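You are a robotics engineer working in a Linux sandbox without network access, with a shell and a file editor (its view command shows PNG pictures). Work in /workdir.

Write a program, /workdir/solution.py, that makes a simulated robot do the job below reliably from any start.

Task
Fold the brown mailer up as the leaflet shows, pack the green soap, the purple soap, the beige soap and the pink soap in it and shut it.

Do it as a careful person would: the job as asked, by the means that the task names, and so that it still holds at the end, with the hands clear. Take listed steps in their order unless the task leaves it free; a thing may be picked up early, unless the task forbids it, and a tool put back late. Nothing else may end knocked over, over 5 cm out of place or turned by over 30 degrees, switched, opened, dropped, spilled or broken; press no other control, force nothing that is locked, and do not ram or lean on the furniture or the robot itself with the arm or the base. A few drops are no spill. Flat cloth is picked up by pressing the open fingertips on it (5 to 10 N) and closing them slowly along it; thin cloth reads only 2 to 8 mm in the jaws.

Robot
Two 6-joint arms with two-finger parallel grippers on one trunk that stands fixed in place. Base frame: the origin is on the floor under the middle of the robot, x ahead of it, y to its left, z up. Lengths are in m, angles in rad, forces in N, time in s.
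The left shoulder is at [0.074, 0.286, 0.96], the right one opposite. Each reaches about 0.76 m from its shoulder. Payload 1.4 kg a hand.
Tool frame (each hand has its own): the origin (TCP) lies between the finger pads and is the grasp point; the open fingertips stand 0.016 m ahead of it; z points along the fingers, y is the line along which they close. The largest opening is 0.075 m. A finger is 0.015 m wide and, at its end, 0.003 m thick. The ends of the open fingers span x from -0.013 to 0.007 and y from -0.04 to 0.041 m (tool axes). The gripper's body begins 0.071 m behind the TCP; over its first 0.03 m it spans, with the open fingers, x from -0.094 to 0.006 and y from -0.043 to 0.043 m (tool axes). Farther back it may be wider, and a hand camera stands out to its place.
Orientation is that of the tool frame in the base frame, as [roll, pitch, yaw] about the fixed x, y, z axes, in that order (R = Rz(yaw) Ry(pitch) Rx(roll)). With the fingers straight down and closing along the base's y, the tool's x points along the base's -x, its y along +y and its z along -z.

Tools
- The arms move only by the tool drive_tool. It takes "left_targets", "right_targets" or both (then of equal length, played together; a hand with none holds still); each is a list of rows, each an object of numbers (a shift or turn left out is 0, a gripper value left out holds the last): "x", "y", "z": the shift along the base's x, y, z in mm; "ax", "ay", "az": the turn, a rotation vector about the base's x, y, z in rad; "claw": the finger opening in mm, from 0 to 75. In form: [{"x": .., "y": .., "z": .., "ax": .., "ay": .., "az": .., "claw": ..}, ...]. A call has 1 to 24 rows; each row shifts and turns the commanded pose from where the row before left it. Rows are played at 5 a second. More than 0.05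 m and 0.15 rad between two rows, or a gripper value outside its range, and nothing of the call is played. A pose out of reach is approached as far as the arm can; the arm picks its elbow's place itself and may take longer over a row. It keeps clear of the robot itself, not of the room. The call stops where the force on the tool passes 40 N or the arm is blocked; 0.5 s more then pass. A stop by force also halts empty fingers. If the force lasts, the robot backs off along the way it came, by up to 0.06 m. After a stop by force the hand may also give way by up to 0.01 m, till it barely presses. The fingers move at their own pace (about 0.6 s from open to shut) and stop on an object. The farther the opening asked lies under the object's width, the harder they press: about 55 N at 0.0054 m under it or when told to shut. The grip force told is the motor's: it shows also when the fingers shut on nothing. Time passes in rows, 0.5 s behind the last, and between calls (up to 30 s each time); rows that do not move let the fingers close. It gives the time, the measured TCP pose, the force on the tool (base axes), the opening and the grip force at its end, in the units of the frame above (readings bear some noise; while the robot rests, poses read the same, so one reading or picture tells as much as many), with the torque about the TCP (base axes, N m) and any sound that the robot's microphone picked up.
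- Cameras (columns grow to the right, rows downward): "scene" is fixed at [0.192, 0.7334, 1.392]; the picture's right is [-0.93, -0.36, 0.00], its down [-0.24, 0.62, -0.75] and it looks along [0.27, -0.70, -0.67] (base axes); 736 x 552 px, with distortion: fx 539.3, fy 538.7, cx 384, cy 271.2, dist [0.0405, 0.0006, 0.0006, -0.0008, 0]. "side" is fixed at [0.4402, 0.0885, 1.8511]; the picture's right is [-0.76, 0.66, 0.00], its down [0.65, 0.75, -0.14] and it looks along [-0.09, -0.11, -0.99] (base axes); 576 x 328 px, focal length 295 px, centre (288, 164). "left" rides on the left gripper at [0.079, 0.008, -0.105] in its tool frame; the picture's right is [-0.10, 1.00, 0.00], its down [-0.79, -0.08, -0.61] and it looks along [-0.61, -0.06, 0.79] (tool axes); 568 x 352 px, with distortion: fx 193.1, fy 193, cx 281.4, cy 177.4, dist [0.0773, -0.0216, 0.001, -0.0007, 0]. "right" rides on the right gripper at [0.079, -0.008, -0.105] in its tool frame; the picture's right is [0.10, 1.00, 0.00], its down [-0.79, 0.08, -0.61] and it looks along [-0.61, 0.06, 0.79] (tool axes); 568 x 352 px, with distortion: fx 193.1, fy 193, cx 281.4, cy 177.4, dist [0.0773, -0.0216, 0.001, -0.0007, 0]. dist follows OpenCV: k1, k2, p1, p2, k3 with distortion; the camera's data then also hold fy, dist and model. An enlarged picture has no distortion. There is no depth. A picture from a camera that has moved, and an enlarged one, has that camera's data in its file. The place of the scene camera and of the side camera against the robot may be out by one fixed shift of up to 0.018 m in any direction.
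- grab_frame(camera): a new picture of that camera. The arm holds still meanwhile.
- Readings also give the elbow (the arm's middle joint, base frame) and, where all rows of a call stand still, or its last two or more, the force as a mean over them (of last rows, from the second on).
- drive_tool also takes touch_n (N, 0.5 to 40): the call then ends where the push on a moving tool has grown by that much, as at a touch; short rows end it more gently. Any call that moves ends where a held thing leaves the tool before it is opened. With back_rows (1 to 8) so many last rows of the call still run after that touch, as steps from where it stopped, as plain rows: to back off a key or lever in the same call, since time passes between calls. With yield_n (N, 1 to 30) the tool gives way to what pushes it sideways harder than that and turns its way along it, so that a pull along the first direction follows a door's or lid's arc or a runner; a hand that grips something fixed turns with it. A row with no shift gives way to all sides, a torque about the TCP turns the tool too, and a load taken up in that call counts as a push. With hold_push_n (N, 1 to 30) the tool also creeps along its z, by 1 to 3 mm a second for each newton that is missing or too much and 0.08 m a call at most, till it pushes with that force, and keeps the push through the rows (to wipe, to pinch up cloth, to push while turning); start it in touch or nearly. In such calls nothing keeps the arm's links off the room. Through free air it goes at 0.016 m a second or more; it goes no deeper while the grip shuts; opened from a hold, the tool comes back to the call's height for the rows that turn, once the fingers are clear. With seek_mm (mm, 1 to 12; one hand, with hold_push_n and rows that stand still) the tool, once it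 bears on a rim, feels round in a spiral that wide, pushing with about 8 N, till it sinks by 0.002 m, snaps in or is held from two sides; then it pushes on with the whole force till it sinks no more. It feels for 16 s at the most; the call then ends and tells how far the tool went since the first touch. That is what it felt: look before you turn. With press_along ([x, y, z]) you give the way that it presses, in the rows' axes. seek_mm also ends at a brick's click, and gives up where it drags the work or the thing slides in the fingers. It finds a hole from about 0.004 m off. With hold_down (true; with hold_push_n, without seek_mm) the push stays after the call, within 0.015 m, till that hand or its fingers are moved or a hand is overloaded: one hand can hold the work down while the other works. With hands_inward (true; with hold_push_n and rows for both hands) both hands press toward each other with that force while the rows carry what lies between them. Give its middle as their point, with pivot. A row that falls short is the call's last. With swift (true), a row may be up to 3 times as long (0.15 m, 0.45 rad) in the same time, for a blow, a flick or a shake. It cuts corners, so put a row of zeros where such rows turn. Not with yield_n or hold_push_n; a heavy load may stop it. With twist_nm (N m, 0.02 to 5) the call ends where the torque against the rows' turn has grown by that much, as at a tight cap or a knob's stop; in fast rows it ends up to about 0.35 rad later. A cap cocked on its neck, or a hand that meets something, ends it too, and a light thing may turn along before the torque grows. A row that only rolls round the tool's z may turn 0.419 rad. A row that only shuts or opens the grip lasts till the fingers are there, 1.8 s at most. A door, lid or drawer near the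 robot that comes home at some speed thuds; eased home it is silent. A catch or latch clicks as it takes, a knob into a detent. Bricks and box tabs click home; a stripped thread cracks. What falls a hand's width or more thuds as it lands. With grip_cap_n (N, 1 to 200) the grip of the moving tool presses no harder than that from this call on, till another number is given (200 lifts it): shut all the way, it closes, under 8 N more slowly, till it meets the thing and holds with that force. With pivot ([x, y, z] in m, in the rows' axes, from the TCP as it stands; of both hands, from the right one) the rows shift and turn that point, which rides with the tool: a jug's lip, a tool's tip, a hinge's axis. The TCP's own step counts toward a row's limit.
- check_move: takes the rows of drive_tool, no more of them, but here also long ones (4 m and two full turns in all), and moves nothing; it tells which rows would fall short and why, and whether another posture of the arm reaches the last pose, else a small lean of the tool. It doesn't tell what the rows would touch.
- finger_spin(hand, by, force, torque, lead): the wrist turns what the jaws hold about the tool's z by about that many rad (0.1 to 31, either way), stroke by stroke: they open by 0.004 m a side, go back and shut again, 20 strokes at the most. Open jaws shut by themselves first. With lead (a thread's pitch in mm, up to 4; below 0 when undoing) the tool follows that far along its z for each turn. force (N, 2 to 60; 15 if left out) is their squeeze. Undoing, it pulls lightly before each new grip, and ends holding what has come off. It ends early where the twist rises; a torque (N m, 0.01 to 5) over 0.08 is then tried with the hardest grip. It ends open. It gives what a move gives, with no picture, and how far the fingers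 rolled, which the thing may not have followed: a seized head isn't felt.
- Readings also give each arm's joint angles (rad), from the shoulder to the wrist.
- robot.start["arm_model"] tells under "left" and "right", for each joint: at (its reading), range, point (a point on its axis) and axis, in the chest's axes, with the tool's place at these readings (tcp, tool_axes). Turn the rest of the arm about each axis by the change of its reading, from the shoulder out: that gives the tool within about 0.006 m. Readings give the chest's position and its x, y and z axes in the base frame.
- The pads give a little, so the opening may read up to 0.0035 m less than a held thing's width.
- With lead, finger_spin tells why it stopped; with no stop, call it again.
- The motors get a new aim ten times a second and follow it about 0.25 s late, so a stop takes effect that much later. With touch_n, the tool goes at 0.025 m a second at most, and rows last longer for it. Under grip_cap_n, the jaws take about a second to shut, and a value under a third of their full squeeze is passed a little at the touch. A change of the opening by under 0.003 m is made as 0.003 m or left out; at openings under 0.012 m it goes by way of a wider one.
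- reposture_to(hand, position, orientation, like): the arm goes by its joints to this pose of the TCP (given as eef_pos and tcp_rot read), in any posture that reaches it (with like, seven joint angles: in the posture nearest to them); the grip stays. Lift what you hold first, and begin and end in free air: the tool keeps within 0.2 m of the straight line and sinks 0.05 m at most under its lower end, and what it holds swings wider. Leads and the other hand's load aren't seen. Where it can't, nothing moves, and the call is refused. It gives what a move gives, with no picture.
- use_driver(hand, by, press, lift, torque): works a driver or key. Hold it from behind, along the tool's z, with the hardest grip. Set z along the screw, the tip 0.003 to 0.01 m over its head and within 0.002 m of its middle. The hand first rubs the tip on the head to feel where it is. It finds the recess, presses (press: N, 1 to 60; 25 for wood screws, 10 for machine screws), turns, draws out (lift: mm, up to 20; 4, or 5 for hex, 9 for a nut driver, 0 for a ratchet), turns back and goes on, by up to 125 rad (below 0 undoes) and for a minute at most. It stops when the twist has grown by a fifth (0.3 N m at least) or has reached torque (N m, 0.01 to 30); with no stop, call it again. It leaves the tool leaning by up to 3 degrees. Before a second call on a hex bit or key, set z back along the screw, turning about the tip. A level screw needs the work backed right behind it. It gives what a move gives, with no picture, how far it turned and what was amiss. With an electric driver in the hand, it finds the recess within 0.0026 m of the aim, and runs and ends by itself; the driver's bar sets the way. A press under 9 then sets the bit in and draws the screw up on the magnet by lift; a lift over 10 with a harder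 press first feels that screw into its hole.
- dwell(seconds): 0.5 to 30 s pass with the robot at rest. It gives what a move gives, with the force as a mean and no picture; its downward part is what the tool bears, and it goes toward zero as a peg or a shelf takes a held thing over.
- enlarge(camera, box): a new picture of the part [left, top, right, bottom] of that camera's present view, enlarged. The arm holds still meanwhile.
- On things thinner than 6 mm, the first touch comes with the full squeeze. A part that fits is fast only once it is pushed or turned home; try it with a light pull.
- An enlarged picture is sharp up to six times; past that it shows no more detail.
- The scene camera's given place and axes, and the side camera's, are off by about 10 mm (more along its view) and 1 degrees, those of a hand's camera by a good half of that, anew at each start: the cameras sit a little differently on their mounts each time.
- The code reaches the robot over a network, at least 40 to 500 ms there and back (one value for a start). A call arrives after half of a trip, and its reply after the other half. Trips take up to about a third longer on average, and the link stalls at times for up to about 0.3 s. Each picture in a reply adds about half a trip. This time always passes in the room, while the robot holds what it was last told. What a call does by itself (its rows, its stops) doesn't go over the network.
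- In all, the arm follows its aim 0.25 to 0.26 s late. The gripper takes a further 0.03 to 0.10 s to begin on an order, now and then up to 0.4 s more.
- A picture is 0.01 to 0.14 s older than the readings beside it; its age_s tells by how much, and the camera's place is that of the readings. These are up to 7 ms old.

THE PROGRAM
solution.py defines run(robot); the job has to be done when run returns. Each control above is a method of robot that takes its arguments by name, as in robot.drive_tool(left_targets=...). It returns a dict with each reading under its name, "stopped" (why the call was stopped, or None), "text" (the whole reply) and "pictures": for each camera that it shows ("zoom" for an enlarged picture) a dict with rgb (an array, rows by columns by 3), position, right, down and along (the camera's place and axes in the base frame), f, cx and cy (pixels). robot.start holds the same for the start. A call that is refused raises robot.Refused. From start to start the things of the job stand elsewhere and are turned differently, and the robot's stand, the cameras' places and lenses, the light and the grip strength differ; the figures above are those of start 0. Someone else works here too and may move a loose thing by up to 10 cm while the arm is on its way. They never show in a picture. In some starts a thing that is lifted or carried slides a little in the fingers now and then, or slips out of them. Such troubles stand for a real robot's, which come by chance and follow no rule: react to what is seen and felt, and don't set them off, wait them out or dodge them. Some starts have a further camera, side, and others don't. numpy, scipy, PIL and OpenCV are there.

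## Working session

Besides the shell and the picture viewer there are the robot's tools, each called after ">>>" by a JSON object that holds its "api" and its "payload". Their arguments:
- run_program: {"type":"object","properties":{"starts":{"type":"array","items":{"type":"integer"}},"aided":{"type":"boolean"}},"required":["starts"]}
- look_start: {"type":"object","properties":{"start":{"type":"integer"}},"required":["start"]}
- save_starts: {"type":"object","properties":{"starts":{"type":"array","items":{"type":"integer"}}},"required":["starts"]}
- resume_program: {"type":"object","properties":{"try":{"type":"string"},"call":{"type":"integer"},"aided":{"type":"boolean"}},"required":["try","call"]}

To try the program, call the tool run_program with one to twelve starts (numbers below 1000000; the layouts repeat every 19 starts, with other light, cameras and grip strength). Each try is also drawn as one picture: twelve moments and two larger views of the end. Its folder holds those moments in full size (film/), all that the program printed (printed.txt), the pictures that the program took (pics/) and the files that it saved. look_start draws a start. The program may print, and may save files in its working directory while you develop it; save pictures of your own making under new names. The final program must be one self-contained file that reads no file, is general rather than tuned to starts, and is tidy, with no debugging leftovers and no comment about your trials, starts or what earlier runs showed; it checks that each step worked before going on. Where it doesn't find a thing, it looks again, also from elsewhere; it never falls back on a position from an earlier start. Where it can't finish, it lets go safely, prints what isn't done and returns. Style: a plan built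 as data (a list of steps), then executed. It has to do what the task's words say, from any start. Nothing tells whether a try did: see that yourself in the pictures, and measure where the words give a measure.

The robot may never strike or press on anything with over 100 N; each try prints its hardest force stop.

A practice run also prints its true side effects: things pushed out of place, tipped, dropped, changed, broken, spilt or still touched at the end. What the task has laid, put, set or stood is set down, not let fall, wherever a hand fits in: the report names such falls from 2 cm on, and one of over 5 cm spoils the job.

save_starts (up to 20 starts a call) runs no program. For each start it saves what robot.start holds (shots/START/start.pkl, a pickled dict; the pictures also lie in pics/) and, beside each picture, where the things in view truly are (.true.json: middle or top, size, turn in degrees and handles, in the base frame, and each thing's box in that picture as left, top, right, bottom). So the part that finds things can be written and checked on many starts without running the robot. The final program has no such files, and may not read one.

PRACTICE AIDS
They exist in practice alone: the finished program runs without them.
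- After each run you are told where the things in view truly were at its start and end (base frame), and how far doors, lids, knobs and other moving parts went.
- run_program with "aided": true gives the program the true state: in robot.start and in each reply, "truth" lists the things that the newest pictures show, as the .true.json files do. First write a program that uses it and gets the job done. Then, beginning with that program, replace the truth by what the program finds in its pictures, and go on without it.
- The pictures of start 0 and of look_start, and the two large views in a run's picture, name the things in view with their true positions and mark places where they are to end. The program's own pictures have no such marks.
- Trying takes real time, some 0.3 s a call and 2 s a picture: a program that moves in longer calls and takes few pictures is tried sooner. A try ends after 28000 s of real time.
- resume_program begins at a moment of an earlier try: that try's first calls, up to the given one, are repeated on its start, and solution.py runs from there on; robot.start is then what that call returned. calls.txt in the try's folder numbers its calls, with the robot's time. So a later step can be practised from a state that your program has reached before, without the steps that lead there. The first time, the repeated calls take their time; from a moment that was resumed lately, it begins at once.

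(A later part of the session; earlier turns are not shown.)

```bash
cd /workdir && cat dev/body.py dev/arm.py
```

```text
# ---------------------------------------------------------------- the room that an arm takes up

GRID_START, GRID_END, CELL = np.array([-140, 0, -250]), np.array([160, 120, 62]), 2
PAD_Z, PAD_THICKNESS = np.array([-48, -12, 19]), np.array([22.5, 7.45, 1.97])
BALL = np.array([[x, y, z] for x in (-1, 0, 1) for y in (-1, 0, 1) for z in (-1, 0, 1) if x or y or z], float)
LINK_RADIUS = 0.072


class Shape:
    """The hand at one opening (mm), as a grid of distances and as points on its skin."""

    def __init__(self, opening):
        x, y, z = np.ogrid[tuple(slice(a, b, CELL) for a, b in zip(GRID_START, GRID_END))]
        half, deep = opening / 2, (x >= -94) & (x <= 6)
        solid = ((x <= 6) & (x >= -5 - 0.92 * (16 - z)) & (z <= 16) & (z >= -56) & (y >= half - 1)
                 & (y <= half + np.interp(z, PAD_Z, PAD_THICKNESS)))
        solid |= deep & (z >= -80) & (z <= -48) & (y <= half + 33)
        solid |= deep & (z >= -94) & (z <= -70) & (y <= 44)
        solid |= (np.hypot(x + 44, y) <= 30) & (z <= -90) & (z >= -200)
        solid |= (x >= -94) & (x <= 80) & (np.hypot(y, z + 116) <= 18)
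        solid |= np.hypot(np.hypot(x - 87, y - 6), z + 120) <= 26
        gap = np.minimum(ndimage.distance_transform_edt(~solid) * CELL, 40) * MM
        wanted = np.clip(np.hypot(np.hypot(x, y - half), z - 16), 20, 80) * 0.1 * MM
        self.gap, self.share = gap.astype(np.float16), (gap / wanted).astype(np.float16)
        self.share[gap >= 40 * MM] = 5
        cells = np.argwhere(solid & ~ndimage.binary_erosion(solid))
        skin = (cells * CELL + GRID_START) * MM
        skin = np.vstack([skin, skin * [1, -1, 1]])
        self.skin = thinned(skin, 10 * MM)
        self.hull = thinned(skin[ConvexHull(skin).vertices], 4 * MM)
        self.hull_wanted = wanted[tuple(self.cells(self.hull).T)]
        self.behind_tips = self.hull[:, 2] < 0

    @staticmethod
    def cells(points):
        p = points * np.float32(1 / MM / CELL)
        p[..., 1] = np.abs(p[..., 1])
        return np.clip(p + np.float32(0.5 - GRID_START / CELL), 0, (GRID_END - GRID_START) // CELL - 1).astype(np.int16)


@functools.cache
def shape_at(opening):
    return Shape(opening)


def shape(opening):
    return shape_at(4 * round(opening / MM / 4))


def thinned(points, cell):
    return points[np.unique(np.round(points / cell), axis=0, return_index=True)[1]]


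def link_balls(hand, q):
    """The middles of balls that cover the arm from its elbow to its wrist."""
    _, p, ways = chain(hand, q)
    elbow, wrist, last = p[..., 2, :], p[..., 3, :], p[..., 4, :]
    along = [elbow + t * (wrist - elbow) for t in np.linspace(0, 1, 6)]
    motor = [wrist + t * (last - wrist) + ahead * ways[..., 4, :] for t, ahead in ((0.3, 0.04), (0.8, 0.06), (1, 0))]
    return np.stack(along + motor, -2)


def trunk_gap(p):
    bar = np.hypot(np.maximum(p[..., 0] - 0.15, 0), np.maximum(p[..., 2] - 0.855, 0))
    column = np.hypot(p[..., 0] - 0.06, np.abs(p[..., 1]) - 0.3) - 0.065
    return np.minimum(np.minimum(bar, column), p[..., 0] - 0.06)


def clearance(arm, poses, opening, cloud, working=True, floor=TABLE):
    """How clear the arm is of the cloud, the table and the trunk at each pose: in m or, for a working hand,
    as a multiple of a margin that dwindles toward the fingertips."""
    hand = shape(opening)
    grid, wanted, margin = (hand.share, hand.hull_wanted, 8 * MM) if working else (hand.gap, 1, 1)
    hull = apply(poses, hand.hull)
    height = np.where(hand.behind_tips | (not working), hull[..., 2] - floor, 1)
    least = (np.minimum(height, trunk_gap(hull)) / wanted).min(1)
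    balls = link_balls(arm.hand, arm.solve(poses))
    links = np.hstack([cKDTree(cloud).query(balls, distance_upper_bound=0.1)[0], trunk_gap(balls[:, -3:]) + 0.034])
    least = np.minimum(least, (links.min(1) - LINK_RADIUS) / margin)
    for i in range(0, len(poses), 64):
        some = poses[i:i + 64]
        middle = some[:, :3, 3].mean(0)
        near = cloud[norm(cloud - middle) < 0.27 + norm(some[:, :3, 3] - middle).max()]
        cells = hand.cells(apply(inv(some).astype(np.float32), near))
        least[i:i + 64] = np.minimum(least[i:i + 64], grid[cells[..., 0], cells[..., 1], cells[..., 2]].min(1, initial=5))
    return least


def arm_cloud(arm, poses, openings):
    """Points on the arm's skin at these poses."""
    balls = link_balls(arm.hand, arm.solve(poses))[..., None, :] + LINK_RADIUS * unit(BALL)
    hands = [apply(pose, shape(opening).skin) for pose, opening in zip(poses, np.broadcast_to(openings, len(poses)))]
    return thinned(np.vstack([*hands, balls.reshape(-1, 3)]), 10 * MM)


def route(arm, goal, opening, things, other):
    """Poses that take the hand to the goal through free air, found on ever denser, lazily checked road maps."""
    def between(a, b):
        return np.linspace(a, b, 2 + int(norm((a - b) * reach) / 0.012))

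    def free(qs):
        """Whether each posture is clear; near the way's ends, not much less clear than those will do."""
        allowed = (0.8 * at_ends - MM + 0.08 * norm((qs[:, None] - ends) * reach)).min(1)
        return gaps(qs) >= np.minimum(allowed, margin)

    def gaps(qs):
        at = arm.placed(qs)
        return np.minimum(clearance(arm, at, opening, things, False), 0.7 * clearance(arm, at, opening, other, False, 0))

    def scattered(count):
        shares = np.clip(random.uniform(-1, 2, (count, 1)) + random.normal(0, 0.2, (count, 6)), 0, 1)
        far = random.uniform(0.1, 1.5, (count, 1))
        poses = arm.placed(ends[0] + shares * (ends[1] - ends[0]) + random.normal(0, 0.12, (count, 6)) * far * (0, 0, 0, 1, 1, 1))
        qs = arm.solve(shifted(poses, far * (random.normal(0, 0.06, (count, 3)) + 0.07 * EZ - 0.03 * poses[:, :3, 2])))
        qs = qs[leeway(qs) > 0.05]
        return qs[free(qs)]

    reach, random = np.array([0.45, 0.45, 0.4, 0.26, 0.19, 0.11]), np.random.default_rng(0)
    nodes = ends = np.array([arm.solve(arm.aim), arm.solve(goal)])
    at_ends = gaps(ends)
    for count, longest, margin in ((200, 9, 0.022), (500, 0.35, 0.02), (900, 0.24, 0.016), (1500, 0.18, 0.012)):
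        nodes = np.vstack([nodes, scattered(count)])
        tree = cKDTree(nodes * reach)
        cost = tree.sparse_distance_matrix(tree, longest, output_type="coo_matrix").tocsr()
        cost.data += 0.03
        clear = {}
        for _ in range(count // 3):
            far, came = dijkstra(cost, indices=1, return_predecessors=True)
            if far[0] > 50:
                break
            way = [0]
            while way[-1] != 1:
                way.append(came[way[-1]])
            for a, b in zip(way, way[1:]):
                if (a, b) not in clear:
                    clear[a, b] = clear[b, a] = free(between(nodes[a], nodes[b])).all()
                if not clear[a, b]:
                    cost[a, b] = cost[b, a] = 100
            if all(clear[leg] for leg in zip(way, way[1:])):
                return list(arm.placed(np.vstack([between(nodes[a], nodes[b])[1:] for a, b in zip(way, way[1:])])))
    raise Trouble(f"no free way for the {arm.hand} hand")


# ---------------------------------------------------------------- soft joints

STIFFNESS = np.array([80, 80, 80, 10, 10, 10.0])
FRICTION_LAG = np.array([7, 19, 18, 21, 15, 14]) * 1e-3
FLEX = np.array([0.2, 0.6, 0.6, 4.6, 2.7, 0.8]) * 1e-3
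PLAY = np.array([3.1, 1.6, 1.1, 0.8, 1.5, 0.7]) * 1e-3
STAND, ZEROS, LEFTOVER, ERRORS = slice(0, 5), slice(5, 11), slice(11, 17), 17
ERROR_MEAN = np.r_[0, 0, 0, 0, -20, 0, 3, 5, -5, -4, -4, np.zeros(6)] * 1e-3
ERROR_SPREAD = np.r_[8, 4, 4, 5, 8, 8, 12, 10, 50, 20, 40, 0.8, 0.8, 0.8, 5, 5, 5] * 1e-3
TOOL_SHIFT = frame(p=(-0.5 * MM, 0, -1.4 * MM))
ROW = ("x", "y", "z", "ax", "ay", "az", "claw")
MOUNTS = {"left": frame(rot([-0.495, -0.548, 1.601]), (0.079, 0.008, -0.1045)),
          "right": frame(rot([-0.533, -0.485, 1.415]), (0.079, -0.008, -0.1045))}


class Arm:
    """One arm: what it reads, what it was told, and where its hand truly is by the errors found so far."""

    def __init__(self, hand, reply):
        self.hand, self.errors, self.mount, self.card_tint = hand, ERROR_MEAN.copy(), MOUNTS[hand], None
        self.read(reply)
        self.told_mount = inv(self.reading) @ View(reply["pictures"][hand]).pose
        self.order, self.way, self.force = self.q, np.zeros(6), np.zeros(3)
        self.lag = {1: FRICTION_LAG.copy(), -1: FRICTION_LAG.copy()}
        self.claw, self.aim = self.opening, self.pose()
        self.way_out = None     # while it is at the card: a pose to draw back to
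        self.anchor = None      # while it holds the mailer: where its fingertips were at first
        self.load = None

    @property
    def holds(self):
        return self.anchor is not None

    def read(self, reply):
        self.opening = reply[self.hand + "_gripper_width"]
        self.reads(frame(Rot.from_euler("xyz", reply[self.hand + "_tcp_rot"]).as_matrix(), reply[self.hand + "_eef_pos"]))

    def reads(self, pose):
        self.reading, self.q = pose, joints(self.hand, pose)

    def stand(self, errors):
        return shifted(about(SHOULDER[self.hand], [*errors[3:5], 0], 1), errors[:3])

    def placed(self, q, errors=None):
        """True hand poses for joint readings, without the give under load."""
        errors = self.errors if errors is None else errors
        return self.stand(errors) @ chain(self.hand, q + errors[ZEROS])[0] @ nudge(TOOL_SHIFT, errors[LEFTOVER])

    def solve(self, poses):
        nominal = inv(self.stand(self.errors)) @ poses @ inv(nudge(TOOL_SHIFT, self.errors[LEFTOVER]))
        return joints(self.hand, nominal) - self.errors[ZEROS]

    def give(self, q, order):
        load = weight(self.hand, q) - (order - q) * STIFFNESS
        return FLEX * load + PLAY * np.tanh(load / (STIFFNESS * 0.003))

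    def pose(self):
        return self.placed(self.q + self.give(self.q, self.order))

    def lags(self, way):
        return np.where(way > 0, self.lag[1], self.lag[-1]) * way

    def spring(self, q, force):
        return torques(self.hand, q, force) / STIFFNESS

    def strained(self, q, press):
        """The order that makes the hand bear down so hard at these joint angles."""
        return q + self.spring(q, -press * EZ)

    def orders(self, poses, forces):
        """Joint orders that lead through the poses with these pushes, ahead of the joints' friction."""
        held, out = self.q, []
        for goal, force in zip(self.solve(np.array(poses)), forces):
            spring = self.spring(goal, force)
            goal = goal - self.give(goal, goal + spring + self.lags(self.way))
            self.way = np.where(np.abs(goal - held) > 0.002, np.sign(goal - held), self.way)
            held = np.where((goal - held) * self.way > 0, goal, held)
            out.append(goal + spring + self.lags(self.way))
        self.aim, self.force = poses[-1], forces[-1]
        return out

    def correction(self):
        """An order that takes the hand the rest of the way to its aim."""
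        goal = self.solve(self.aim) - self.give(self.q, self.order)
        short, spring = goal - self.q, self.spring(self.q, self.force)
        spent = self.order - self.q - spring
        moving = np.abs(short) > 0.0012 * np.array([1, 1, 1, 1.5, 2, 4])
        self.way = np.where(moving, np.sign(short), self.way)
        lag = np.where(spent * self.way > 0.7 * FRICTION_LAG, spent, self.lags(self.way))
        return np.where(moving, goal + lag, self.q + 0.7 * spent) + spring

    def learn_lags(self, before):
        """Take the friction of the joints that have just moved through free air from how far they trail."""
        trail = np.clip((self.order - self.q) * self.way, 0.3 * FRICTION_LAG, 2.5 * FRICTION_LAG)
        for way, lag in self.lag.items():
            lag += np.where((self.way == way) & ((self.q - before) * way > 0.03), 0.5 * (trail - lag), 0)

    def miss(self):
        return apply(self.pose(), TIP) - apply(self.aim, TIP)

    def gave(self):
        """How far a holding hand has been pushed aside."""
        return (apply(self.reading, TIP) - self.anchor) * [1, 1, 0] if self.holds else np.zeros(3)

    def effort(self):
        """The push at the fingertips that the motors' effort stands for, friction included."""
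        lever = self.spring(self.q, np.eye(3)).T
        return np.linalg.lstsq(lever / FRICTION_LAG[:, None], (self.order - self.q) / FRICTION_LAG, rcond=None)[0]


class Driver:
    """Moves the arms through the robot's tools."""

    def __init__(self, robot):
        self.robot, self.heard = robot, []
        self.arms = {hand: Arm(hand, robot.start) for hand in HANDS}

    def other(self, arm):
        return self.arms[OTHER[arm.hand]]

    def shoot(self, arm):
        view = View(self.call("grab_frame", camera=arm.hand)["pictures"][arm.hand])
        arm.reads(view.pose @ inv(arm.told_mount))
        return view

    def call(self, tool, **arguments):
        reply = getattr(self.robot, tool)(**arguments)
        self.heard += str(reply.get("heard", "")).replace(",", " ").split()
        for arm in self.arms.values():
            if arm.hand + "_eef_pos" in reply:
                arm.read(reply)
        return reply

    def restart(self, arm):
        """Make the arm's order known again, where it stands."""
        here = arm.reading
        self.call("reposture_to", hand=arm.hand, position=here[:3, 3].tolist(),
                  orientation=Rot.from_matrix(here[:3, :3]).as_euler("xyz").tolist())
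        arm.order, arm.way, arm.force = joints(arm.hand, here), np.zeros(6), np.zeros(3)
        arm.aim = arm.pose()

    def play(self, arm, orders, claws, **options):
        """Play a list of joint orders, each with its opening."""
        poses = chain(arm.hand, np.array([arm.order, *orders]))[0]
        steps = np.hstack([np.diff(poses[:, :3, 3], axis=0) / MM, rotvec(poses[1:, :3, :3] @ inv(poses[:-1])[:, :3, :3])])
        parts = 1 + np.maximum(norm(steps[:, :3]) / 49, norm(steps[:, 3:]) / 0.148).astype(int)
        table = np.column_stack([steps / parts[:, None], np.clip(np.broadcast_to(claws, len(orders)) / MM, 0, 75)])
        rows = [dict(zip(ROW, row)) for row in np.repeat(table, parts, 0).tolist()]
        arm.order, arm.claw = orders[-1], table[-1, -1] * MM
        for i in range(0, len(rows), 24):
            reply = self.call("drive_tool", **{arm.hand + "_targets": rows[i:i + 24]}, **options)
            if reply["stopped"] or "out of reach" in reply["text"]:
                for each in self.arms.values():
                    self.restart(each)
                raise Trouble(reply["stopped"] or "the arm fell short")

    def move(self, arm, poses, force=(0, 0, 0), pace=0.012, settle=0, within=MM, claws=None, **options):
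        """Lead the hand through the poses, pace m a row, with its push and opening at the end or at each pose."""
        poses = [arm.aim] + list(np.reshape(poses, (-1, 4, 4)))
        forces = np.vstack([arm.force, np.broadcast_to(force, (len(poses) - 1, 3))])
        claws = np.r_[arm.claw, np.broadcast_to(arm.claw if claws is None else claws, len(poses) - 1)]
        rows = [max(norm(b[:3, 3] - a[:3, 3]) / pace, norm(rotvec(b[:3, :3] @ a[:3, :3].T)) / min(8 * pace, 0.13), 1e-3)
                for a, b in zip(poses, poses[1:])]
        clock = np.r_[0, np.cumsum(np.max([rows, norm(np.diff(forces, axis=0)) / 8, np.abs(np.diff(claws)) / pace], 0))]
        at = np.interp(np.r_[np.linspace(0, clock[-1], int(clock[-1]) + 2)[1:], clock[-1]], clock, np.arange(len(poses)))
        legs = np.minimum(at.astype(int), len(poses) - 2)
        forces = forces[legs] + (at - legs)[:, None] * (forces[legs + 1] - forces[legs])
        orders = arm.orders([blend(poses[i], poses[i + 1], t - i) for i, t in zip(legs, at)], forces)
        self.play(arm, orders, np.interp(at, np.arange(len(poses)), claws), **options)
        self.settle(arm, settle, within)

    def settle(self, arm, times, within=MM):
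        for _ in range(times):
            if norm(arm.miss()) > within:
                self.play(arm, [arm.correction()] * 2, arm.claw)

    def set_claw(self, arm, opening, **options):
        self.play(arm, [arm.order] * 3, opening, **options)
```

```bash
cd /workdir && cat dev/track.py dev/table.py
```

```text
# ---------------------------------------------------------------- finding the cameras, the hands and the mailer

def edge_search(image, uv, normals, reach, blur, hidden=None):
    """Along each normal, within reach pixels: where the image falls most steeply, and by how much."""
    most = np.ceil(np.max(reach)) + 1
    steps = np.arange(-most, most + 0.1, 0.5 if most < 10 else 1)
    grid = uv[:, None] + steps[:, None] * normals[:, None]
    fall = -np.gradient(sample(cv2.GaussianBlur(image, (0, 0), blur), grid), steps, axis=1) * (blur + 0.6)
    away = steps / np.reshape(reach, (-1, 1))
    fall *= np.where(np.abs(away) <= 1, 1 - 0.4 * away ** 2, 0)
    if hidden is not None:
        fall *= sample(hidden, grid) < 0.1
    return peak(fall, steps)


def picture_normals(view, camera, points, tangents, outward):
    """The points' pixels, and there the unit normals of their edges, on the outward side."""
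    uv = view.project(points, camera)
    along = view.project(points + tangents * MM, camera) - uv
    normals = unit(along[:, ::-1] * [1, -1])
    return uv, normals * np.sign((normals * (view.project(points + outward * MM, camera) - uv)).sum(1))[:, None]


def find_mount(nominal, shots):
    """The hand camera's pose in its tool frame, from the fingers' outlines in pictures at several openings."""
    z = np.r_[np.linspace(-36, 10, 24), 15]
    is_tip = np.tile(z > 14, 2)
    side, z = np.repeat([1, -1], len(z)), np.tile(z, 2)
    thickness = np.interp(z, PAD_Z, PAD_THICKNESS) * np.where(is_tip, 0.5, 1)
    mount, spread = nominal, np.array([0.005, 0.005, 0.01, 0.008, 0.008, 0.008])
    for reach in (22, 14, 8, 5, 4, 3, 3):
        seen = []
        for view, opening in shots:
            points = np.column_stack([6 + 0 * z, side * (opening / MM / 2 + thickness), z]) * MM
            slope = (np.interp(z + 1, PAD_Z, PAD_THICKNESS) - thickness) * side
            uv, normals = picture_normals(view, mount, points, np.column_stack([0 * z, slope, 1 + 0 * z]), side[:, None] * EY)
            normals[is_tip] = unit(uv[is_tip] - view.project(points[is_tip] - [0, 0, 2 * MM], mount))
            darkness = -np.minimum(view.rgb.max(2), 2 * np.median(view.rgb[-25:, 200:360].max(2)) + 60)
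            offset, strength = edge_search(darkness, uv, normals, np.where(is_tip, 2 * reach, reach), 0.7)
            good = (strength > 6) & (~is_tip | (reach < 10))
            seen.append((view, points[good], (uv + offset[:, None] * normals)[good], normals[good] * (1 + is_tip[good, None])))

        def misfit(d):
            off = [((view.project(p, nudge(nominal, d)) - uv) * n).sum(1) / (0.12 * reach) for view, p, uv, n in seen]
            return np.concatenate(off + [d / spread])
        begin = np.r_[(inv(nominal) @ mount)[:3, 3], rotvec((inv(nominal) @ mount)[:3, :3])]
        fit = least_squares(misfit, begin, loss="soft_l1" if reach > 6 else "cauchy", x_scale=0.003)
        mount = nudge(nominal, fit.x)
    return mount, np.sum(np.abs(fit.fun[:-6]) < 2.5) / len(z) / len(shots)


def tints(rgb):
    """For each pixel, how warm and how green its colour is, whatever its brightness."""
    sharp, soft = (np.log(cv2.GaussianBlur(rgb, (0, 0), blur) + 8) for blur in (0.7, 1.3))
    return np.dstack([sharp[..., 0] - sharp[..., 2], soft @ np.float32([-0.5, 1, -0.5])])


class Sight:
    """A hand camera's picture, sorted into card, other things, and what the robot itself may hide."""

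    def __init__(self, arm, view, other):
        self.arm, self.q, self.view, self.tints = arm, arm.q + arm.give(arm.q, arm.order), view, tints(view.rgb)
        self.brown = view.rgb[..., 0] - view.rgb[..., 2]
        self.hidden = np.ones_like(self.brown)
        self.hidden[3:-3, 3:-3] = 0
        own = np.vstack([shape(arm.opening).skin, apply(arm.load.held @ frame(rot(-EZ * arm.load.turn)), SOAP_SKIN) if arm.load else NOTHING])
        points = np.vstack([apply(arm.pose(), own[own[:, 2] > -0.095]), arm_cloud(other, other.pose()[None], other.opening)])
        local = apply(inv(self.camera()), points)
        for uv, depth in zip(view.pixels(local), local[:, 2]):
            if depth > 0.02:
                cv2.circle(self.hidden, (round(uv[0]), round(uv[1])), round(2 + 0.008 * view.focal[0] / depth), 1, -1)
        self.card_tint = self.warmest() if arm.card_tint is None else arm.card_tint
        warmer, greener = np.moveaxis(self.tints - np.float32(self.card_tint), -1, 0)
        self.card = np.clip(1.5 + warmer / 0.28, 0, 1) * (np.abs(greener) < 0.11)

    def warmest(self):
        """The tint of the warm patches on the table, before it is known where the card lies."""
        tint, seen = from_above(self, self.tints)
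        tint = tint[seen & (np.abs(MAP[..., :2] - (0.45, 0.15)) < (0.25, 0.4)).all(-1)]
        return np.median(tint[tint[:, 0] >= min(np.quantile(tint[:, 0], 0.2) + 0.33, tint[:, 0].max())], 0)

    def camera(self, errors=None):
        return self.arm.placed(self.q, errors) @ self.arm.mount

    def silhouette(self, frames, scale, camera=None):
        """The part of the picture, at this scale, that the mailer would fill."""
        local = inv(self.camera() if camera is None else camera) @ frames
        T = local[BLANK.rim_owner]
        points = turned(T[:, :3, :3], BLANK.rim) + T[:, :3, 3]
        mask = np.zeros((self.view.size[::-1] * scale).astype(int), np.uint8)
        for face in (-HALF_CARD, HALF_CARD) if scale > 1 else (0,):
            p = points + face * T[:, :3, 2]
            uv = np.round(((self.view.pixels(p) + 0.5) * scale - 0.5) * 16).astype(np.int32)
            for rim, ahead in zip(np.split(uv, BLANK.rim_ends), np.split(p[:, 2] > 0.015, BLANK.rim_ends)):
                if ahead.sum() > 2:
                    cv2.fillPoly(mask, [rim[ahead]], 1, shift=4)
        return mask

    def gains(self, frames):
        """At half the scale, what it speaks for a model that it covers each pixel."""
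        _, blobs = cv2.connectedComponents((self.card > 0.5).astype(np.uint8))
        own = np.isin(blobs, blobs[self.silhouette(frames, 1) > 0])
        gain = (self.card * (1 + 0.8 * own) - 1) * (1 - self.hidden)
        return 4 * cv2.resize(gain.astype(np.float32), None, fx=0.5, fy=0.5, interpolation=cv2.INTER_AREA)


class Tracker:
    """A Kalman filter over the errors of both arms, the mailer's place and its folds, fed with its silhouettes."""

    MAILER, PLACE, FOLDS = slice(2 * ERRORS, None), slice(2 * ERRORS, 2 * ERRORS + 3), slice(2 * ERRORS + 3, None)

    def __init__(self, arms):
        self.arms = arms
        self.state = np.r_[ERROR_MEAN, ERROR_MEAN, np.zeros(3 + len(BLANK.names))]
        self.cov = np.diag(np.r_[ERROR_SPREAD, ERROR_SPREAD, 0.03, 0.03, 0.1, np.zeros(len(BLANK.names))] ** 2)
        self.slots = {hand: np.arange(ERRORS) + i * ERRORS for i, hand in enumerate(HANDS)}
        self.last = {hand: arm.q for hand, arm in arms.items()}
        self.locked = np.arange(len(BLANK.names)) == 0
        self.adopt(self.state)

    def adopt(self, state):
        self.state, self.place, self.folds = state, state[self.PLACE], state[self.FOLDS]
        for hand, arm in self.arms.items():
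            arm.errors = state[self.slots[hand][0]:self.slots[hand][-1] + 1]

    def box(self):
        return on_table(*self.place)

    def frames(self, folds=None):
        return BLANK.frames(self.box(), self.folds if folds is None else folds)

    def doubt(self, slid=0, creases=(), by=8 * DEG):
        """Allow for the mailer having slid and turned, and for these creases having changed."""
        spread = np.zeros(len(self.state))
        spread[self.PLACE] = slid, slid, 10 * slid
        spread[self.FOLDS][list(creases)] = by
        spread[self.FOLDS][self.locked] = 0
        self.cov = self.cov + np.diag(spread ** 2)

    def lock(self, creases, angles):
        """These creases can't move any more."""
        self.folds[creases], self.locked[creases] = angles, True
        slots = self.FOLDS.start + np.array(creases)
        self.cov[slots], self.cov[:, slots] = 0, 0

    def age(self, arm):
        """What was left over of an arm's error fades as its posture changes."""
        kept = np.exp(-0.05 - norm(arm.q - self.last[arm.hand]) / 0.6)
        slots, self.last[arm.hand] = self.slots[arm.hand][LEFTOVER], arm.q
        self.state[slots] *= kept
        self.cov[slots] *= kept
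        self.cov[:, slots] *= kept
        self.cov[slots, slots] += (1 - kept ** 2) * ERROR_SPREAD[LEFTOVER] ** 2

    def search(self, sights, swung):
        """The state in which the mailer, shifted and with its creases swung, best covers the card in the pictures.
        What is far from what was expected needs the more evidence, the surer that was."""
        expected, spread = self.state[self.MAILER].copy(), np.sqrt(np.abs(np.diag(self.cov)[self.MAILER]))
        spread = np.maximum(spread, np.r_[5 * MM, 5 * MM, np.full(len(spread) - 2, 2 * DEG)])
        seen = [(sight, sight.camera(), sight.gains(self.frames())) for sight in sights]
        wide, loose = ([], []) if swung is None else ([i for i in swung if not self.locked[i]], np.nonzero(~self.locked)[0])

        def worth(x):
            frames = BLANK.frames(on_table(*x[:3]), x[3:])
            covered = sum(gain[sight.silhouette(frames, 0.5, camera) > 0].sum() for sight, camera, gain in seen)
            return covered - 45 * np.log1p(((x - expected) / spread) ** 2).sum()
        best, most = expected, worth(expected)
        for step, creases, swings in ((16, [], ()), (6, wide, np.arange(0, 170, 14)), (3, loose, (-8, -4, 4, 8)), (1.5, loose, (-3, 3))):
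            for _ in range(4):
                begun = best
                for i in [0, 1, 2] + [3 + crease for crease in creases]:
                    values = best[i] + step * np.array([-3, -2, -1, 1, 2, 3]) * (MM if i < 2 else 0.5 * DEG)
                    for value in values if i < 3 else np.array(swings) * DEG + best[i] * (step < 6):
                        tried = np.where(np.arange(len(best)) == i, value, best)
                        if (found := worth(tried)) > most:
                            best, most = tried, found
                if np.all(best[:3] == begun[:3]):
                    break
        self.cov = self.cov + np.diag(np.r_[np.zeros(2 * ERRORS), np.minimum(np.abs(best - expected), 3 * spread)] ** 2)
        return np.r_[self.state[:2 * ERRORS], best]

    def outline(self, sight):
        """The mailer's outline as the camera should see it: pixels, normals, and how each moves with the state."""
        arm, view, camera, frames = sight.arm, sight.view, sight.camera(), self.frames()
        own = np.tile(np.nonzero(~BLANK.at_root)[0], 2)
        owner = BLANK.owner[own]
        R = frames[owner, :3, :3]
        points, along = turned(R, BLANK.points[own]) + frames[owner, :3, 3], turned(R, np.cross(BLANK.normals[own], EZ))
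        aside = np.cross(along, unit(camera[:3, 3] - points)) * np.repeat([1, -1], len(own) // 2)[:, None]
        broadside, aside = norm(aside), unit(aside)
        faces = R[:, :, 2] * np.sign((R[:, :, 2] * aside).sum(1))[:, None]
        points = points + HALF_CARD * np.where((BLANK.beyond[own] < 0)[:, None], faces, aside)
        uv, normals = picture_normals(view, camera, points, along, aside)
        mask = sight.silhouette(frames, 2).astype(np.float32)
        keep = view.holds(uv) & (sample(sight.hidden, uv) < 0.1) & (broadside > 0.35)
        for beyond in (0.9, 2, 3.5):
            keep &= sample(mask, 2 * (uv + beyond * normals) + 0.5) < 0.5
        points, uv, normals, owner = points[keep], uv[keep], normals[keep], owner[keep]
        slope = np.column_stack([((view.project(points + 1e-5 * e, camera) - uv) * normals).sum(1) / 1e-5 for e in np.eye(3)])
        lines = np.hstack([slope, np.cross(points, slope)])
        H = np.zeros((len(points), len(self.state)))
        for slot, change in zip(self.slots[arm.hand], np.eye(ERRORS) * 1e-5):
            motion = sight.camera(arm.errors + change) @ inv(camera)
            H[:, slot] = -lines @ np.r_[motion[:3, 3], rotvec(motion[:3, :3])] / 1e-5
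        H[:, self.PLACE] = np.column_stack([slope[:, :2], lines @ np.r_[np.cross(frames[0, :3, 3], EZ), EZ]])
        hinges, ways = BLANK.hinges(frames)
        H[:, self.FOLDS] = lines @ np.hstack([np.cross(hinges, ways), ways]).T * BLANK.carries.T[owner]
        return uv, normals, H

    def fit(self, sights, guess):
        """Suit the state to the outlines in the pictures; gives the share of them that is found where it should be."""
        prior, prior_cov = self.state.copy(), self.cov
        self.adopt(guess)
        for most in (20, 12, 8, 5, 3, 3):
            rows = []
            for sight in sights:
                uv, normals, H = self.outline(sight)
                if len(uv):
                    reach = np.minimum(most, 3 + 3 * np.sqrt(np.abs(((H @ prior_cov) * H).sum(1))))
                    image = sight.brown if most < 5 else 20 * sight.card
                    offset, strength = edge_search(image, uv, normals, reach, 0.7 + most / 30, sight.hidden)
                    inner, outer = (sample(sight.card, uv + (offset + k)[:, None] * normals) for k in (-1.5, 3))
                    rows.append((H, offset, reach, (strength > 2.5) & (inner > 0.3) & (outer < 0.5)))
            if not rows:
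                return 0.5
            H, offset, reach, found = map(np.concatenate, zip(*rows))
            wanted, change, noise = offset + H @ (self.state - prior), self.state - prior, 0.2 + reach / 8
            for slack in (3, 2, 1, 1):
                weights = found / (1 + ((wanted - H @ change) / noise / slack) ** 2) ** 2 / (3 * noise) ** 2
                cov = np.linalg.solve(np.eye(len(prior)) + prior_cov @ (H.T * weights) @ H, prior_cov)
                change = cov @ (H.T * weights) @ wanted
            self.adopt(prior + change)
        self.cov = (cov + cov.T) / 2
        return (np.sum(found & (np.abs(wanted - H @ change) < 1.3)) + 5) / (len(found) + 10)

    def update(self, sights, swung=None):
        """Take in pictures, after these creases may have swung; tells whether the mailer was made out in them."""
        for sight in sights:
            self.age(sight.arm)
        state, cov = self.state.copy(), self.cov
        self.share = self.fit(sights, self.search(sights, swung))
        if self.share < 0.7:
            self.adopt(state)
            self.cov = cov
            return False
        for sight in sights:
            inside = cv2.erode(sight.silhouette(self.frames(), 1), np.ones((5, 5))) > sight.hidden
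            if sight.arm.card_tint is None and inside.sum() > 500:
                sight.arm.card_tint = np.median(sight.tints[inside], 0)
        return True


# ---------------------------------------------------------------- finding the things on the table

MAP_CELL = 5 * MM
MAP = np.stack(np.meshgrid(np.arange(0.05, 0.95, MAP_CELL), np.arange(-0.6, 0.75, MAP_CELL), [TABLE], indexing="ij"), -1)[:, :, 0]
LEAFLET_REACH, LEAFLET_LEAN = 0.21, 0.45
SOAP = np.array([52, 40, 20]) * MM
SOAP_BAND, ON_TRAY = 28 * MM, TABLE + 14 * MM
WHITE, TRAY_TINT = np.array([-0.37, 0]), np.array([-0.07, 0.12])
SOAP_TINTS = {"green soap": (0.18, 0.38), "purple soap": (-0.25, -0.29), "beige soap": (0.25, 0), "pink soap": (0.37, -0.27)}
PALENESS = (0.45, 0.2)
ANYWHERE, NEARBY, IN_HAND = np.array([[16, 16, 0, 0, 0, 900], [8, 8, 3, 0, 0, 100], [2, 7, 7, 200, 30, 30]]) * 1e-3


def box_skin(size, pitch):
    """Points on a box's faces, and the faces' normals there."""
    ticks = [(np.arange(count) + 0.5) / count - 0.5 for count in np.round(size / pitch).astype(int)]
    faces = [(np.stack(np.meshgrid(*ticks[:i], [side / 2], *ticks[i + 1:]), -1).reshape(-1, 3) * size, side * np.eye(3)[i])
             for i in range(3) for side in (1, -1)]
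    return np.vstack([points for points, _ in faces]), np.vstack([normal + 0 * points for points, normal in faces])


SOAP_SKIN, SOAP_NORMALS = box_skin(SOAP, 4 * MM)


def from_above(sight, image):
    """A picture as it would lie on the table, and which cells of that map are in view."""
    uv = sight.view.project(MAP.reshape(-1, 3), sight.camera()).reshape(*MAP.shape[:2], 2)
    return sample(image, uv), sample(sight.hidden, uv) < 0.1


def largest(mask):
    """The cells of the convex hull round the mask's largest patch."""
    count, patches, stats, _ = cv2.connectedComponentsWithStats(cv2.morphologyEx(mask.astype(np.uint8), cv2.MORPH_OPEN, np.ones((2, 2))))
    hull = np.zeros(mask.shape, np.uint8)
    if count > 1:
        cells = np.argwhere(patches == 1 + stats[1:, cv2.CC_STAT_AREA].argmax())
        cv2.fillConvexPoly(hull, cv2.convexHull(np.int32(cells[:, ::-1])), 1)
    return hull > 0


def rim_of(area):
    return thinned(MAP[area & ~ndimage.binary_erosion(area)], 8 * MM)


def best_cover(gain, inside, yaws):
    """The most gain on the map that a shape, told by the points inside it, can cover, and its x, y and yaw there."""
    around = np.stack(np.meshgrid(*[np.arange(-56, 57) * MAP_CELL] * 2, [0], indexing="ij"), -1)[:, :, 0]
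    found = []
    for yaw in yaws:
        covered = cv2.filter2D(np.float32(gain), -1, np.float32(inside(around @ rot(EZ * yaw))), borderType=cv2.BORDER_CONSTANT)
        found.append((covered.max(), *MAP.reshape(-1, 3)[covered.argmax(), :2], yaw))
    return max(found)


def find_blank(sight):
    card, seen = from_above(sight, sight.card)
    return best_cover((2 * card - 1) * seen, lambda points: BLANK.panel_at(points) >= 0, np.arange(-270, 90, 4) * DEG)


def find_leaflet(sights, edge):
    """Points on the leaning leaflet, from the straight line at which the table turns white."""
    gain = 0
    for light, seen in (from_above(sight, np.log(sight.view.rgb + 8)) for sight in sights):
        rise = (np.roll(light, -1, 0) - np.roll(light, 1, 0)).min(-1)
        gain += np.clip(rise, 0, 0.2) * ndimage.binary_erosion(seen) * (np.abs(MAP[..., 0] - edge - 0.42) < 0.13)
    _, *foot = best_cover(gain, lambda points: (np.abs(points[..., :2]) < (5 * MM, LEAFLET_REACH)).all(-1), np.arange(-36, 37, 2) * DEG)
    along = np.arange(-LEAFLET_REACH - 0.05, LEAFLET_REACH + 0.05, 0.01)
    return apply(on_table(*foot), [(LEAFLET_LEAN * up, y, up) for up in np.arange(0, 0.3, 0.012) for y in along])


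def find_tray(sights):
    views = [from_above(sight, coloured(sight, TRAY_TINT)) for sight in sights]
    return largest(np.any([(green > 0.6) & seen for green, seen in views], 0))


def coloured(sight, tint, least=0.37):
    """How far each pixel has at least this share of the tint, which is reckoned from white."""
    way = unit(tint)
    along, aside = np.moveaxis((sight.tints - sight.card_tint - WHITE) @ [[way[0], -way[1]], [way[1], way[0]]], -1, 0)
    return np.float32(np.clip(0.5 + np.minimum((along / norm(tint) - least) / 0.2, (0.05 + 0.35 * along - np.abs(aside)) / 0.04), 0, 1))


def fit_soap(sight, name, pose, spread):
    """The pose near this one in which the soap's coloured ends and white band suit the picture, and how well they do."""
    part = np.digitize(SOAP_SKIN[:, 0], [-SOAP_BAND / 2, SOAP_BAND / 2]) - 1
    for least in PALENESS:
        gain = (2 * coloured(sight, SOAP_TINTS[name], least) - 1) * (1 - sight.hidden)
        random, best = np.random.default_rng(0), np.zeros(6)
        for scale in (1, 0.6, 0.4, 0.25, 0.15, 0.1, 0.05):
            tried = best + random.normal(size=(int(100 + 400 * scale), 6)) * spread * scale
            tried[0] = best
            T = np.float32(inv(sight.camera()) @ pose @ frame(rot(tried[:, 3:]), tried[:, :3]))
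            points = apply(T, SOAP_SKIN)
            area = np.maximum(-(apply(frame(T[:, :3, :3]), SOAP_NORMALS) * points).sum(-1), 0) / np.maximum(points[..., 2], 0.02) ** 3
            suits = area * sample(gain, sight.view.pixels(points)) * np.where(part, 1, -0.7)
            i = np.argmax(suits.sum(1) / area.sum(1).mean() - 0.01 * ((tried / np.maximum(spread, 1e-9)) ** 2).sum(1))
            best = tried[i]
        one, band, other = np.bincount(part + 1, suits[i]) / np.maximum(np.bincount(part + 1, area[i]), 1e-9)
        if min(one, other) > 0.3 and band > -0.1:
            return nudge(pose, best), one + band + other + least
    return None, 0


def find_soap(sight, name, known):
    """The soap's pose by this picture, or None: where it was known to be, else at one of the patches of its colour."""
    if known is not None and (pose := fit_soap(sight, name, known, NEARBY)[0]) is not None:
        return pose
    patches = coloured(sight, SOAP_TINTS[name], 0.3) * (1 - sight.hidden) > 0.7
    _, _, stats, middles = cv2.connectedComponentsWithStats(np.uint8(patches))
    places = sight.view.on_level(middles, ON_TRAY, sight.camera())
    areas = stats[:, cv2.CC_STAT_AREA] * (norm(places - sight.camera()[:3, 3]) / sight.view.focal[0]) ** 2
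    seeds = np.nonzero((areas > 1e-4) & (areas < 6e-3) & (norm(places - sight.camera()[:3, 3]) < 0.5))[0]
    found = [fit_soap(sight, name, frame(p=places[i]), ANYWHERE) for i in seeds[np.argsort(np.abs(np.log(areas[seeds] / 1e-3)))][:6]]
    return max(found, key=lambda fit: fit[1], default=(None, 0))[0]
```

```bash
cd /workdir && cat dev/bench.py
```

```text
# ---------------------------------------------------------------- choosing hands and postures

TURNS = np.array([rot(EZ * way) @ rot(EY * tilt) @ rot(EZ * roll) @ axes(-EZ, -EX)
                  for tilt in np.arange(0, 73, 12) * DEG
                  for way in np.arange(0, 360 if tilt else 1, 22.5) * DEG
                  for roll in np.arange(0, 360, 22.5) * DEG])
SIDE_OF = {"left": 1, "right": -1}
PARKED = {hand: frame(axes(-EZ, -EX), (0.3, 0.45 * side, 1.0)) for hand, side in SIDE_OF.items()}
LINE_OF_SIGHT, WATCH_OPENING = unit([-0.34, 0, 1]), 70 * MM
VIEWPOINTS = np.array([(0.25, 0.55, -0.8), (0.5, 0.4, -0.75), (0, 0.75, -0.65)])
TRUNK_ROOM = 27 * MM
TIP_MIDDLE = np.array([0.5, 0, 16]) * MM
GRIP_LEAVE, GRIP_OPENING, CARD_GRIP, HOLDING_PUSH = 42 * MM, 16 * MM, 200, 12


def finger_corners(depth):
    """Corners of the shut fingers, at their end and depth behind it, from the middle of their end."""
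    return np.array([[x, side * (1.65 * MM + 0.176 * d), -d] for d in (0, depth)
                     for x in (5.5 * MM, -5.5 * MM - 0.92 * d) for side in (1, -1)])


def finger_reach(turns, way, depth):
    """How far the last stretch of the shut fingers reaches along the way, beyond the middle of their end."""
    return (np.swapaxes(turns @ finger_corners(depth).T, -1, -2) * way[..., None, :]).sum(-1).max(-1)


def touching(turns, point, way, depth=0):
    """Tool poses whose shut fingers end at the point and reach just as far along the way as it lies."""
    return frame(turns, point - turns @ TIP_MIDDLE - way * finger_reach(turns, way, depth)[..., None])


def straddling(across, inward, most, step=5):
    """Turns of a hand that closes along across, with its fingers within an angle of inward."""
    return np.array([rot(across * lean) @ axes(inward, np.cross(across, inward) * flip)
                     for lean in np.arange(-most, most + 1, step) * DEG for flip in (1, -1)])


def backed(poses, distance):
    return shifted(poses, -distance * poses[..., :3, 2])


def without(cloud, points, radius=0.02):
    return cloud[cKDTree(np.reshape(points, (-1, 3))).query(cloud)[0] > radius]


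class Stroke(NamedTuple):
    """A motion of one hand that can be made with the hand turned in many ways."""

    course: Callable    # turns -> the key poses, from the one that it waits in, and how well each turn suits
    turns: np.ndarray
    scenes: list        # for each key pose, the points of the mailer that are to be kept clear of
    openings: list
    about: object = None
    press: float = 0    # how hard the hand bears down
    alone: int = 0      # how many key poses are passed before the other hand comes
    takes: object = NOTHING     # the middle of the loose thing that it picks up


class Job(NamedTuple):
    """Something to be done by the best of several strokes, while the other hand may have a job that holds the mailer."""

    strokes: list
    perform: Callable   # takes the choice
    bends: tuple = ()   # the creases that it may change
    hold: object = None


class Choice(NamedTuple):
    score: float
    arm: Arm
    stroke: Stroke
    turn: np.ndarray

    def poses(self):
        return np.array(self.stroke.course(self.turn)[0])

    def cloud(self, first=0):
        arm, poses, openings = self.arm, self.poses()[first:], self.stroke.openings[first:]
        return arm_cloud(arm, np.array([*poses, arm.placed(arm.strained(arm.solve(poses[-1]), self.stroke.press))]), [*openings, openings[-1]])


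class Way(NamedTuple):
    score: float
    job: Job
    work: Choice
    hold: Choice


class Bench(Driver):
    """Both arms at the table, with what is known of the things on it."""

    def __init__(self, robot):
        super().__init__(robot)
        self.tracker = Tracker(self.arms)
        self.fixed, self.tray, self.edge = NOTHING, None, None
        self.soaps, self.packed, self.clicks = dict.fromkeys(SOAP_TINTS), set(), dict.fromkeys(SIDES, 0)
        self.swung = set()      # the creases that may have changed since the last survey
        self.tried = {hand: [] for hand in HANDS}   # the postures in which this step was tried

    @property
    def things(self):
        """Points on all that is on the table besides the mailer and what is in it."""
        loose = [apply(pose, SOAP_SKIN[::3]) for name, pose in self.soaps.items() if pose is not None and name not in self.packed]
        if self.tray is not None and all(pose is None for pose in self.soaps.values()):
            loose = [thinned(MAP[self.tray], 10 * MM) + 0.025 * EZ]
        return np.vstack([self.fixed, *loose])

    def sight(self, arm):
        return Sight(arm, self.shoot(arm), self.other(arm))

    def look(self, arm):
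        """Check on the mailer with one camera, shortly before that hand touches it."""
        sight = self.sight(arm)
        before = apply(inv(self.tracker.box()) @ arm.pose(), TIP)
        self.tracker.update([sight])
        if self.tracker.share < 0.35 or norm(apply(inv(self.tracker.box()) @ arm.pose(), TIP) - before) > 0.02:
            raise Trouble("the mailer isn't where it was")
        return sight

    def watching(self, target, way, distance):
        """The stroke that holds the hand's camera where it sees the target along this way."""
        cloud = self.mailer_cloud()

        def course(turns):
            rays = turns @ LINE_OF_SIGHT
            pose = frame(turns, target - distance * rays - turns @ MOUNTS["left"][:3, 3])
            room = cKDTree(cloud).query(apply(pose, TIP), distance_upper_bound=0.07)[0]
            return [pose] * 2, 12 * (rays @ way - 1) + 2 * (turns[..., 0] @ EZ) - 10 * distance + 2 - 9 * (room < 0.06)
        return Stroke(course, TURNS, [cloud] * 2, [WATCH_OPENING] * 2)

    def watch(self, arms, target, way, distance=0.28):
        """Of these arms, take the one that gets there best to where it sees the target; gives that arm."""
        strokes = [self.watching(target, unit(way), distance + more) for more in (0, 0.06)]
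        choice = max(filter(None, (self.best(arm, strokes) for arm in arms if not arm.load)), key=lambda choice: choice.score, default=None)
        if choice and norm(choice.poses()[0][:3, 3] - choice.arm.aim[:3, 3]) > 0.02:
            self.travel(choice.arm, choice.poses()[0], WATCH_OPENING)
        return choice.arm if choice else arms[0]

    def watch_mailer(self, arm, way):
        cloud = self.mailer_cloud()
        return self.watch([arm], (cloud.min(0) + cloud.max(0)) / 2, way * [1, -SIDE_OF[arm.hand], 1])

    def survey(self):
        """Let go of the mailer and look at it with both hands' cameras, from other sides if it isn't made out."""
        self.let_go()
        for way in VIEWPOINTS:
            for arm in sorted(self.arms.values(), key=lambda arm: norm(arm.aim[:3, 3] - self.tracker.box()[:3, 3])):
                self.watch_mailer(arm, way)
            if self.tracker.update([self.sight(arm) for arm in self.arms.values()], sorted(self.swung)):
                return self.swung.clear()
            self.swung.update(np.nonzero(self.tracker.folds > 10 * DEG)[0])
            self.tracker.doubt(10 * MM, self.swung, 4 * DEG)
        raise Trouble("the mailer can't be made out")

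    def mailer_cloud(self, folds=None):
        return BLANK.cloud(self.tracker.frames(folds))

    def swept(self, stroke):
        """Where the mailer's panels go in a stroke."""
        return np.vstack([NOTHING, without(thinned(np.vstack(stroke.scenes), 4 * MM), self.mailer_cloud(), 8 * MM)])

    def body(self, arm):
        return arm_cloud(arm, np.array([arm.pose(), arm.placed(arm.order)]), arm.opening)

    @staticmethod
    def roomy(arm, stroke, poses, qs, some, clouds, other):
        """Those of some turns in which the stroke stays clear, and how clear. The robot itself goes by where the hands are told to be."""
        room = np.full(len(some), 2.5)
        for k, (opening, cloud) in enumerate(zip(stroke.openings, clouds)):
            if len(some):
                order = arm.strained(qs[k, some], stroke.press * (k > 0))
                room = np.minimum(room, trunk_gap(apply(chain(arm.hand, order)[0], shape(opening).hull)).min(1) / TRUNK_ROOM)
                room = np.minimum(room, clearance(arm, poses[k, some], opening, cloud))
                if stroke.press and k == len(clouds) - 1:
                    room = np.minimum(room, clearance(arm, arm.placed(order), opening, other, floor=0))
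                some, room = some[room >= 1], room[room >= 1]
        return some, room

    def best(self, arm, strokes, other=NOTHING):
        """The best way for this arm to make one of the strokes, clear of all things and the other arm's cloud."""
        found = None
        for stroke in strokes:
            poses, merit = stroke.course(stroke.turns)
            poses = np.array(poses)
            qs = arm.solve(poses)
            free = leeway(qs).min(0)
            score = merit + 2.5 * np.minimum(free, 0.3) - 0.1 * norm(qs[0] - arm.q)
            for q in self.tried[arm.hand]:
                score -= 0.7 * np.exp(-norm(qs[1] - q) ** 2 / 0.1)
            ranked = [i for i in np.argsort(-score) if free[i] > 0.07 and merit[i] > -5]
            things = without(self.things, stroke.takes, 0.036)
            clouds = [np.vstack([scene, things, NOTHING if k < stroke.alone else other]) for k, scene in enumerate(stroke.scenes)]
            for k in range(0, len(ranked), 64):
                some = np.array(ranked[k:k + 64])
                if found and score[some[0]] + 1.5 < found.score:
                    break
                some, room = self.roomy(arm, stroke, poses, qs, some, clouds, other)
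                for i, total in zip(some, score[some] + room - 1):
                    if not found or total > found.score:
                        found = Choice(total, arm, stroke, stroke.turns[i])
        return found

    def way_to(self, arm, goal, opening):
        return route(arm, goal, min(opening, arm.claw), np.vstack([self.mailer_cloud(), self.things]), self.body(self.other(arm)))

    def travel(self, arm, goal, opening):
        """Take the hand to the goal through free air; the other hand makes way if it has to."""
        try:
            way = self.way_to(arm, goal, opening)
        except Trouble:
            if self.other(arm).holds:
                raise
            self.park(self.other(arm))
            way = self.way_to(arm, goal, opening)
        arm.claw, before = min(opening, arm.claw), arm.q
        self.move(arm, way + way[-1:], pace=0.03, claws=[arm.claw] * len(way) + [opening])
        arm.learn_lags(before)

    def park(self, arm):
        self.move(arm, self.way_to(arm, PARKED[arm.hand], arm.claw), pace=0.035)

    def clear_for(self, choice):
        """Take the other hand away, if it is idle and near the stroke."""
        other, busy = self.other(choice.arm), np.vstack([choice.cloud(), self.swept(choice.stroke)])
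        if not other.holds and clearance(other, other.pose()[None], other.claw, busy, False)[0] < 0.03:
            self.park(other)

    def arrive(self, choice):
        """Bring the hand to where its stroke begins, by what its camera sees there."""
        arm = choice.arm
        self.travel(arm, choice.poses()[0], choice.stroke.openings[0])
        self.look(arm)
        self.move(arm, choice.poses()[0], settle=1, within=2 * MM)
        arm.way_out = arm.aim

    def let_go(self):
        """Take the hands that are at the card back to where they came from, the working one first."""
        for arm in sorted(self.arms.values(), key=lambda arm: arm.holds):
            if arm.way_out is not None:
                self.move(arm, arm.aim)
                self.set_claw(arm, max(arm.claw, GRIP_OPENING))
                self.leave(arm, arm.way_out)

    def leave(self, arm, poses, **options):
        self.move(arm, poses, **options)
        arm.way_out = arm.anchor = None
        self.tracker.doubt(2 * MM)

    def grasp(self, choice):
        """Close the hand on the card; the light mailer falls in with it."""
        arm = choice.arm
        self.arrive(choice)
        self.move(arm, choice.poses()[1], pace=0.008, settle=1)
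        self.set_claw(arm, 0, grip_cap_n=CARD_GRIP)
        self.tracker.doubt(2 * MM)
        if not 0.6 * MM < arm.opening < 3.5 * MM:
            raise Trouble("the fingers missed the card")

    def plan(self, job):
        """The best hand and posture for the job and for its hold, or None."""
        pairs, holds = [], job.hold.strokes if job.hold else []
        for arm in self.arms.values():
            for stroke in job.strokes:
                work = self.best(arm, [stroke])
                hold = work and holds and self.best(self.other(arm), holds, np.vstack([work.cloud(), self.swept(stroke)]))
                if work and holds and not hold:
                    fingers = shape(0).skin[shape(0).skin[:, 2] > -0.04]
                    hold = self.best(self.other(arm), holds, np.vstack([*apply(work.poses(), fingers), self.swept(stroke)]))
                    work = hold and self.best(arm, [stroke], hold.cloud(hold.stroke.alone))
                if work:
                    pairs.append(Way(work.score + (0.5 * hold.score if hold else 0), job, work, hold))
        return max(pairs, key=lambda way: way.score, default=None)

    def do(self, way):
        self.swung.update(way.job.bends)
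        for choice in filter(None, (way.work, way.hold)):
            self.tried[choice.arm.hand].append(choice.arm.solve(choice.poses()[1]))
        if way.hold:
            self.swung.update(way.job.hold.bends)
            self.clear_for(way.hold)
            way.job.hold.perform(way.hold)
            way.hold.arm.anchor = apply(way.hold.arm.reading, TIP)
        self.clear_for(way.work)
        way.job.perform(way.work)
```

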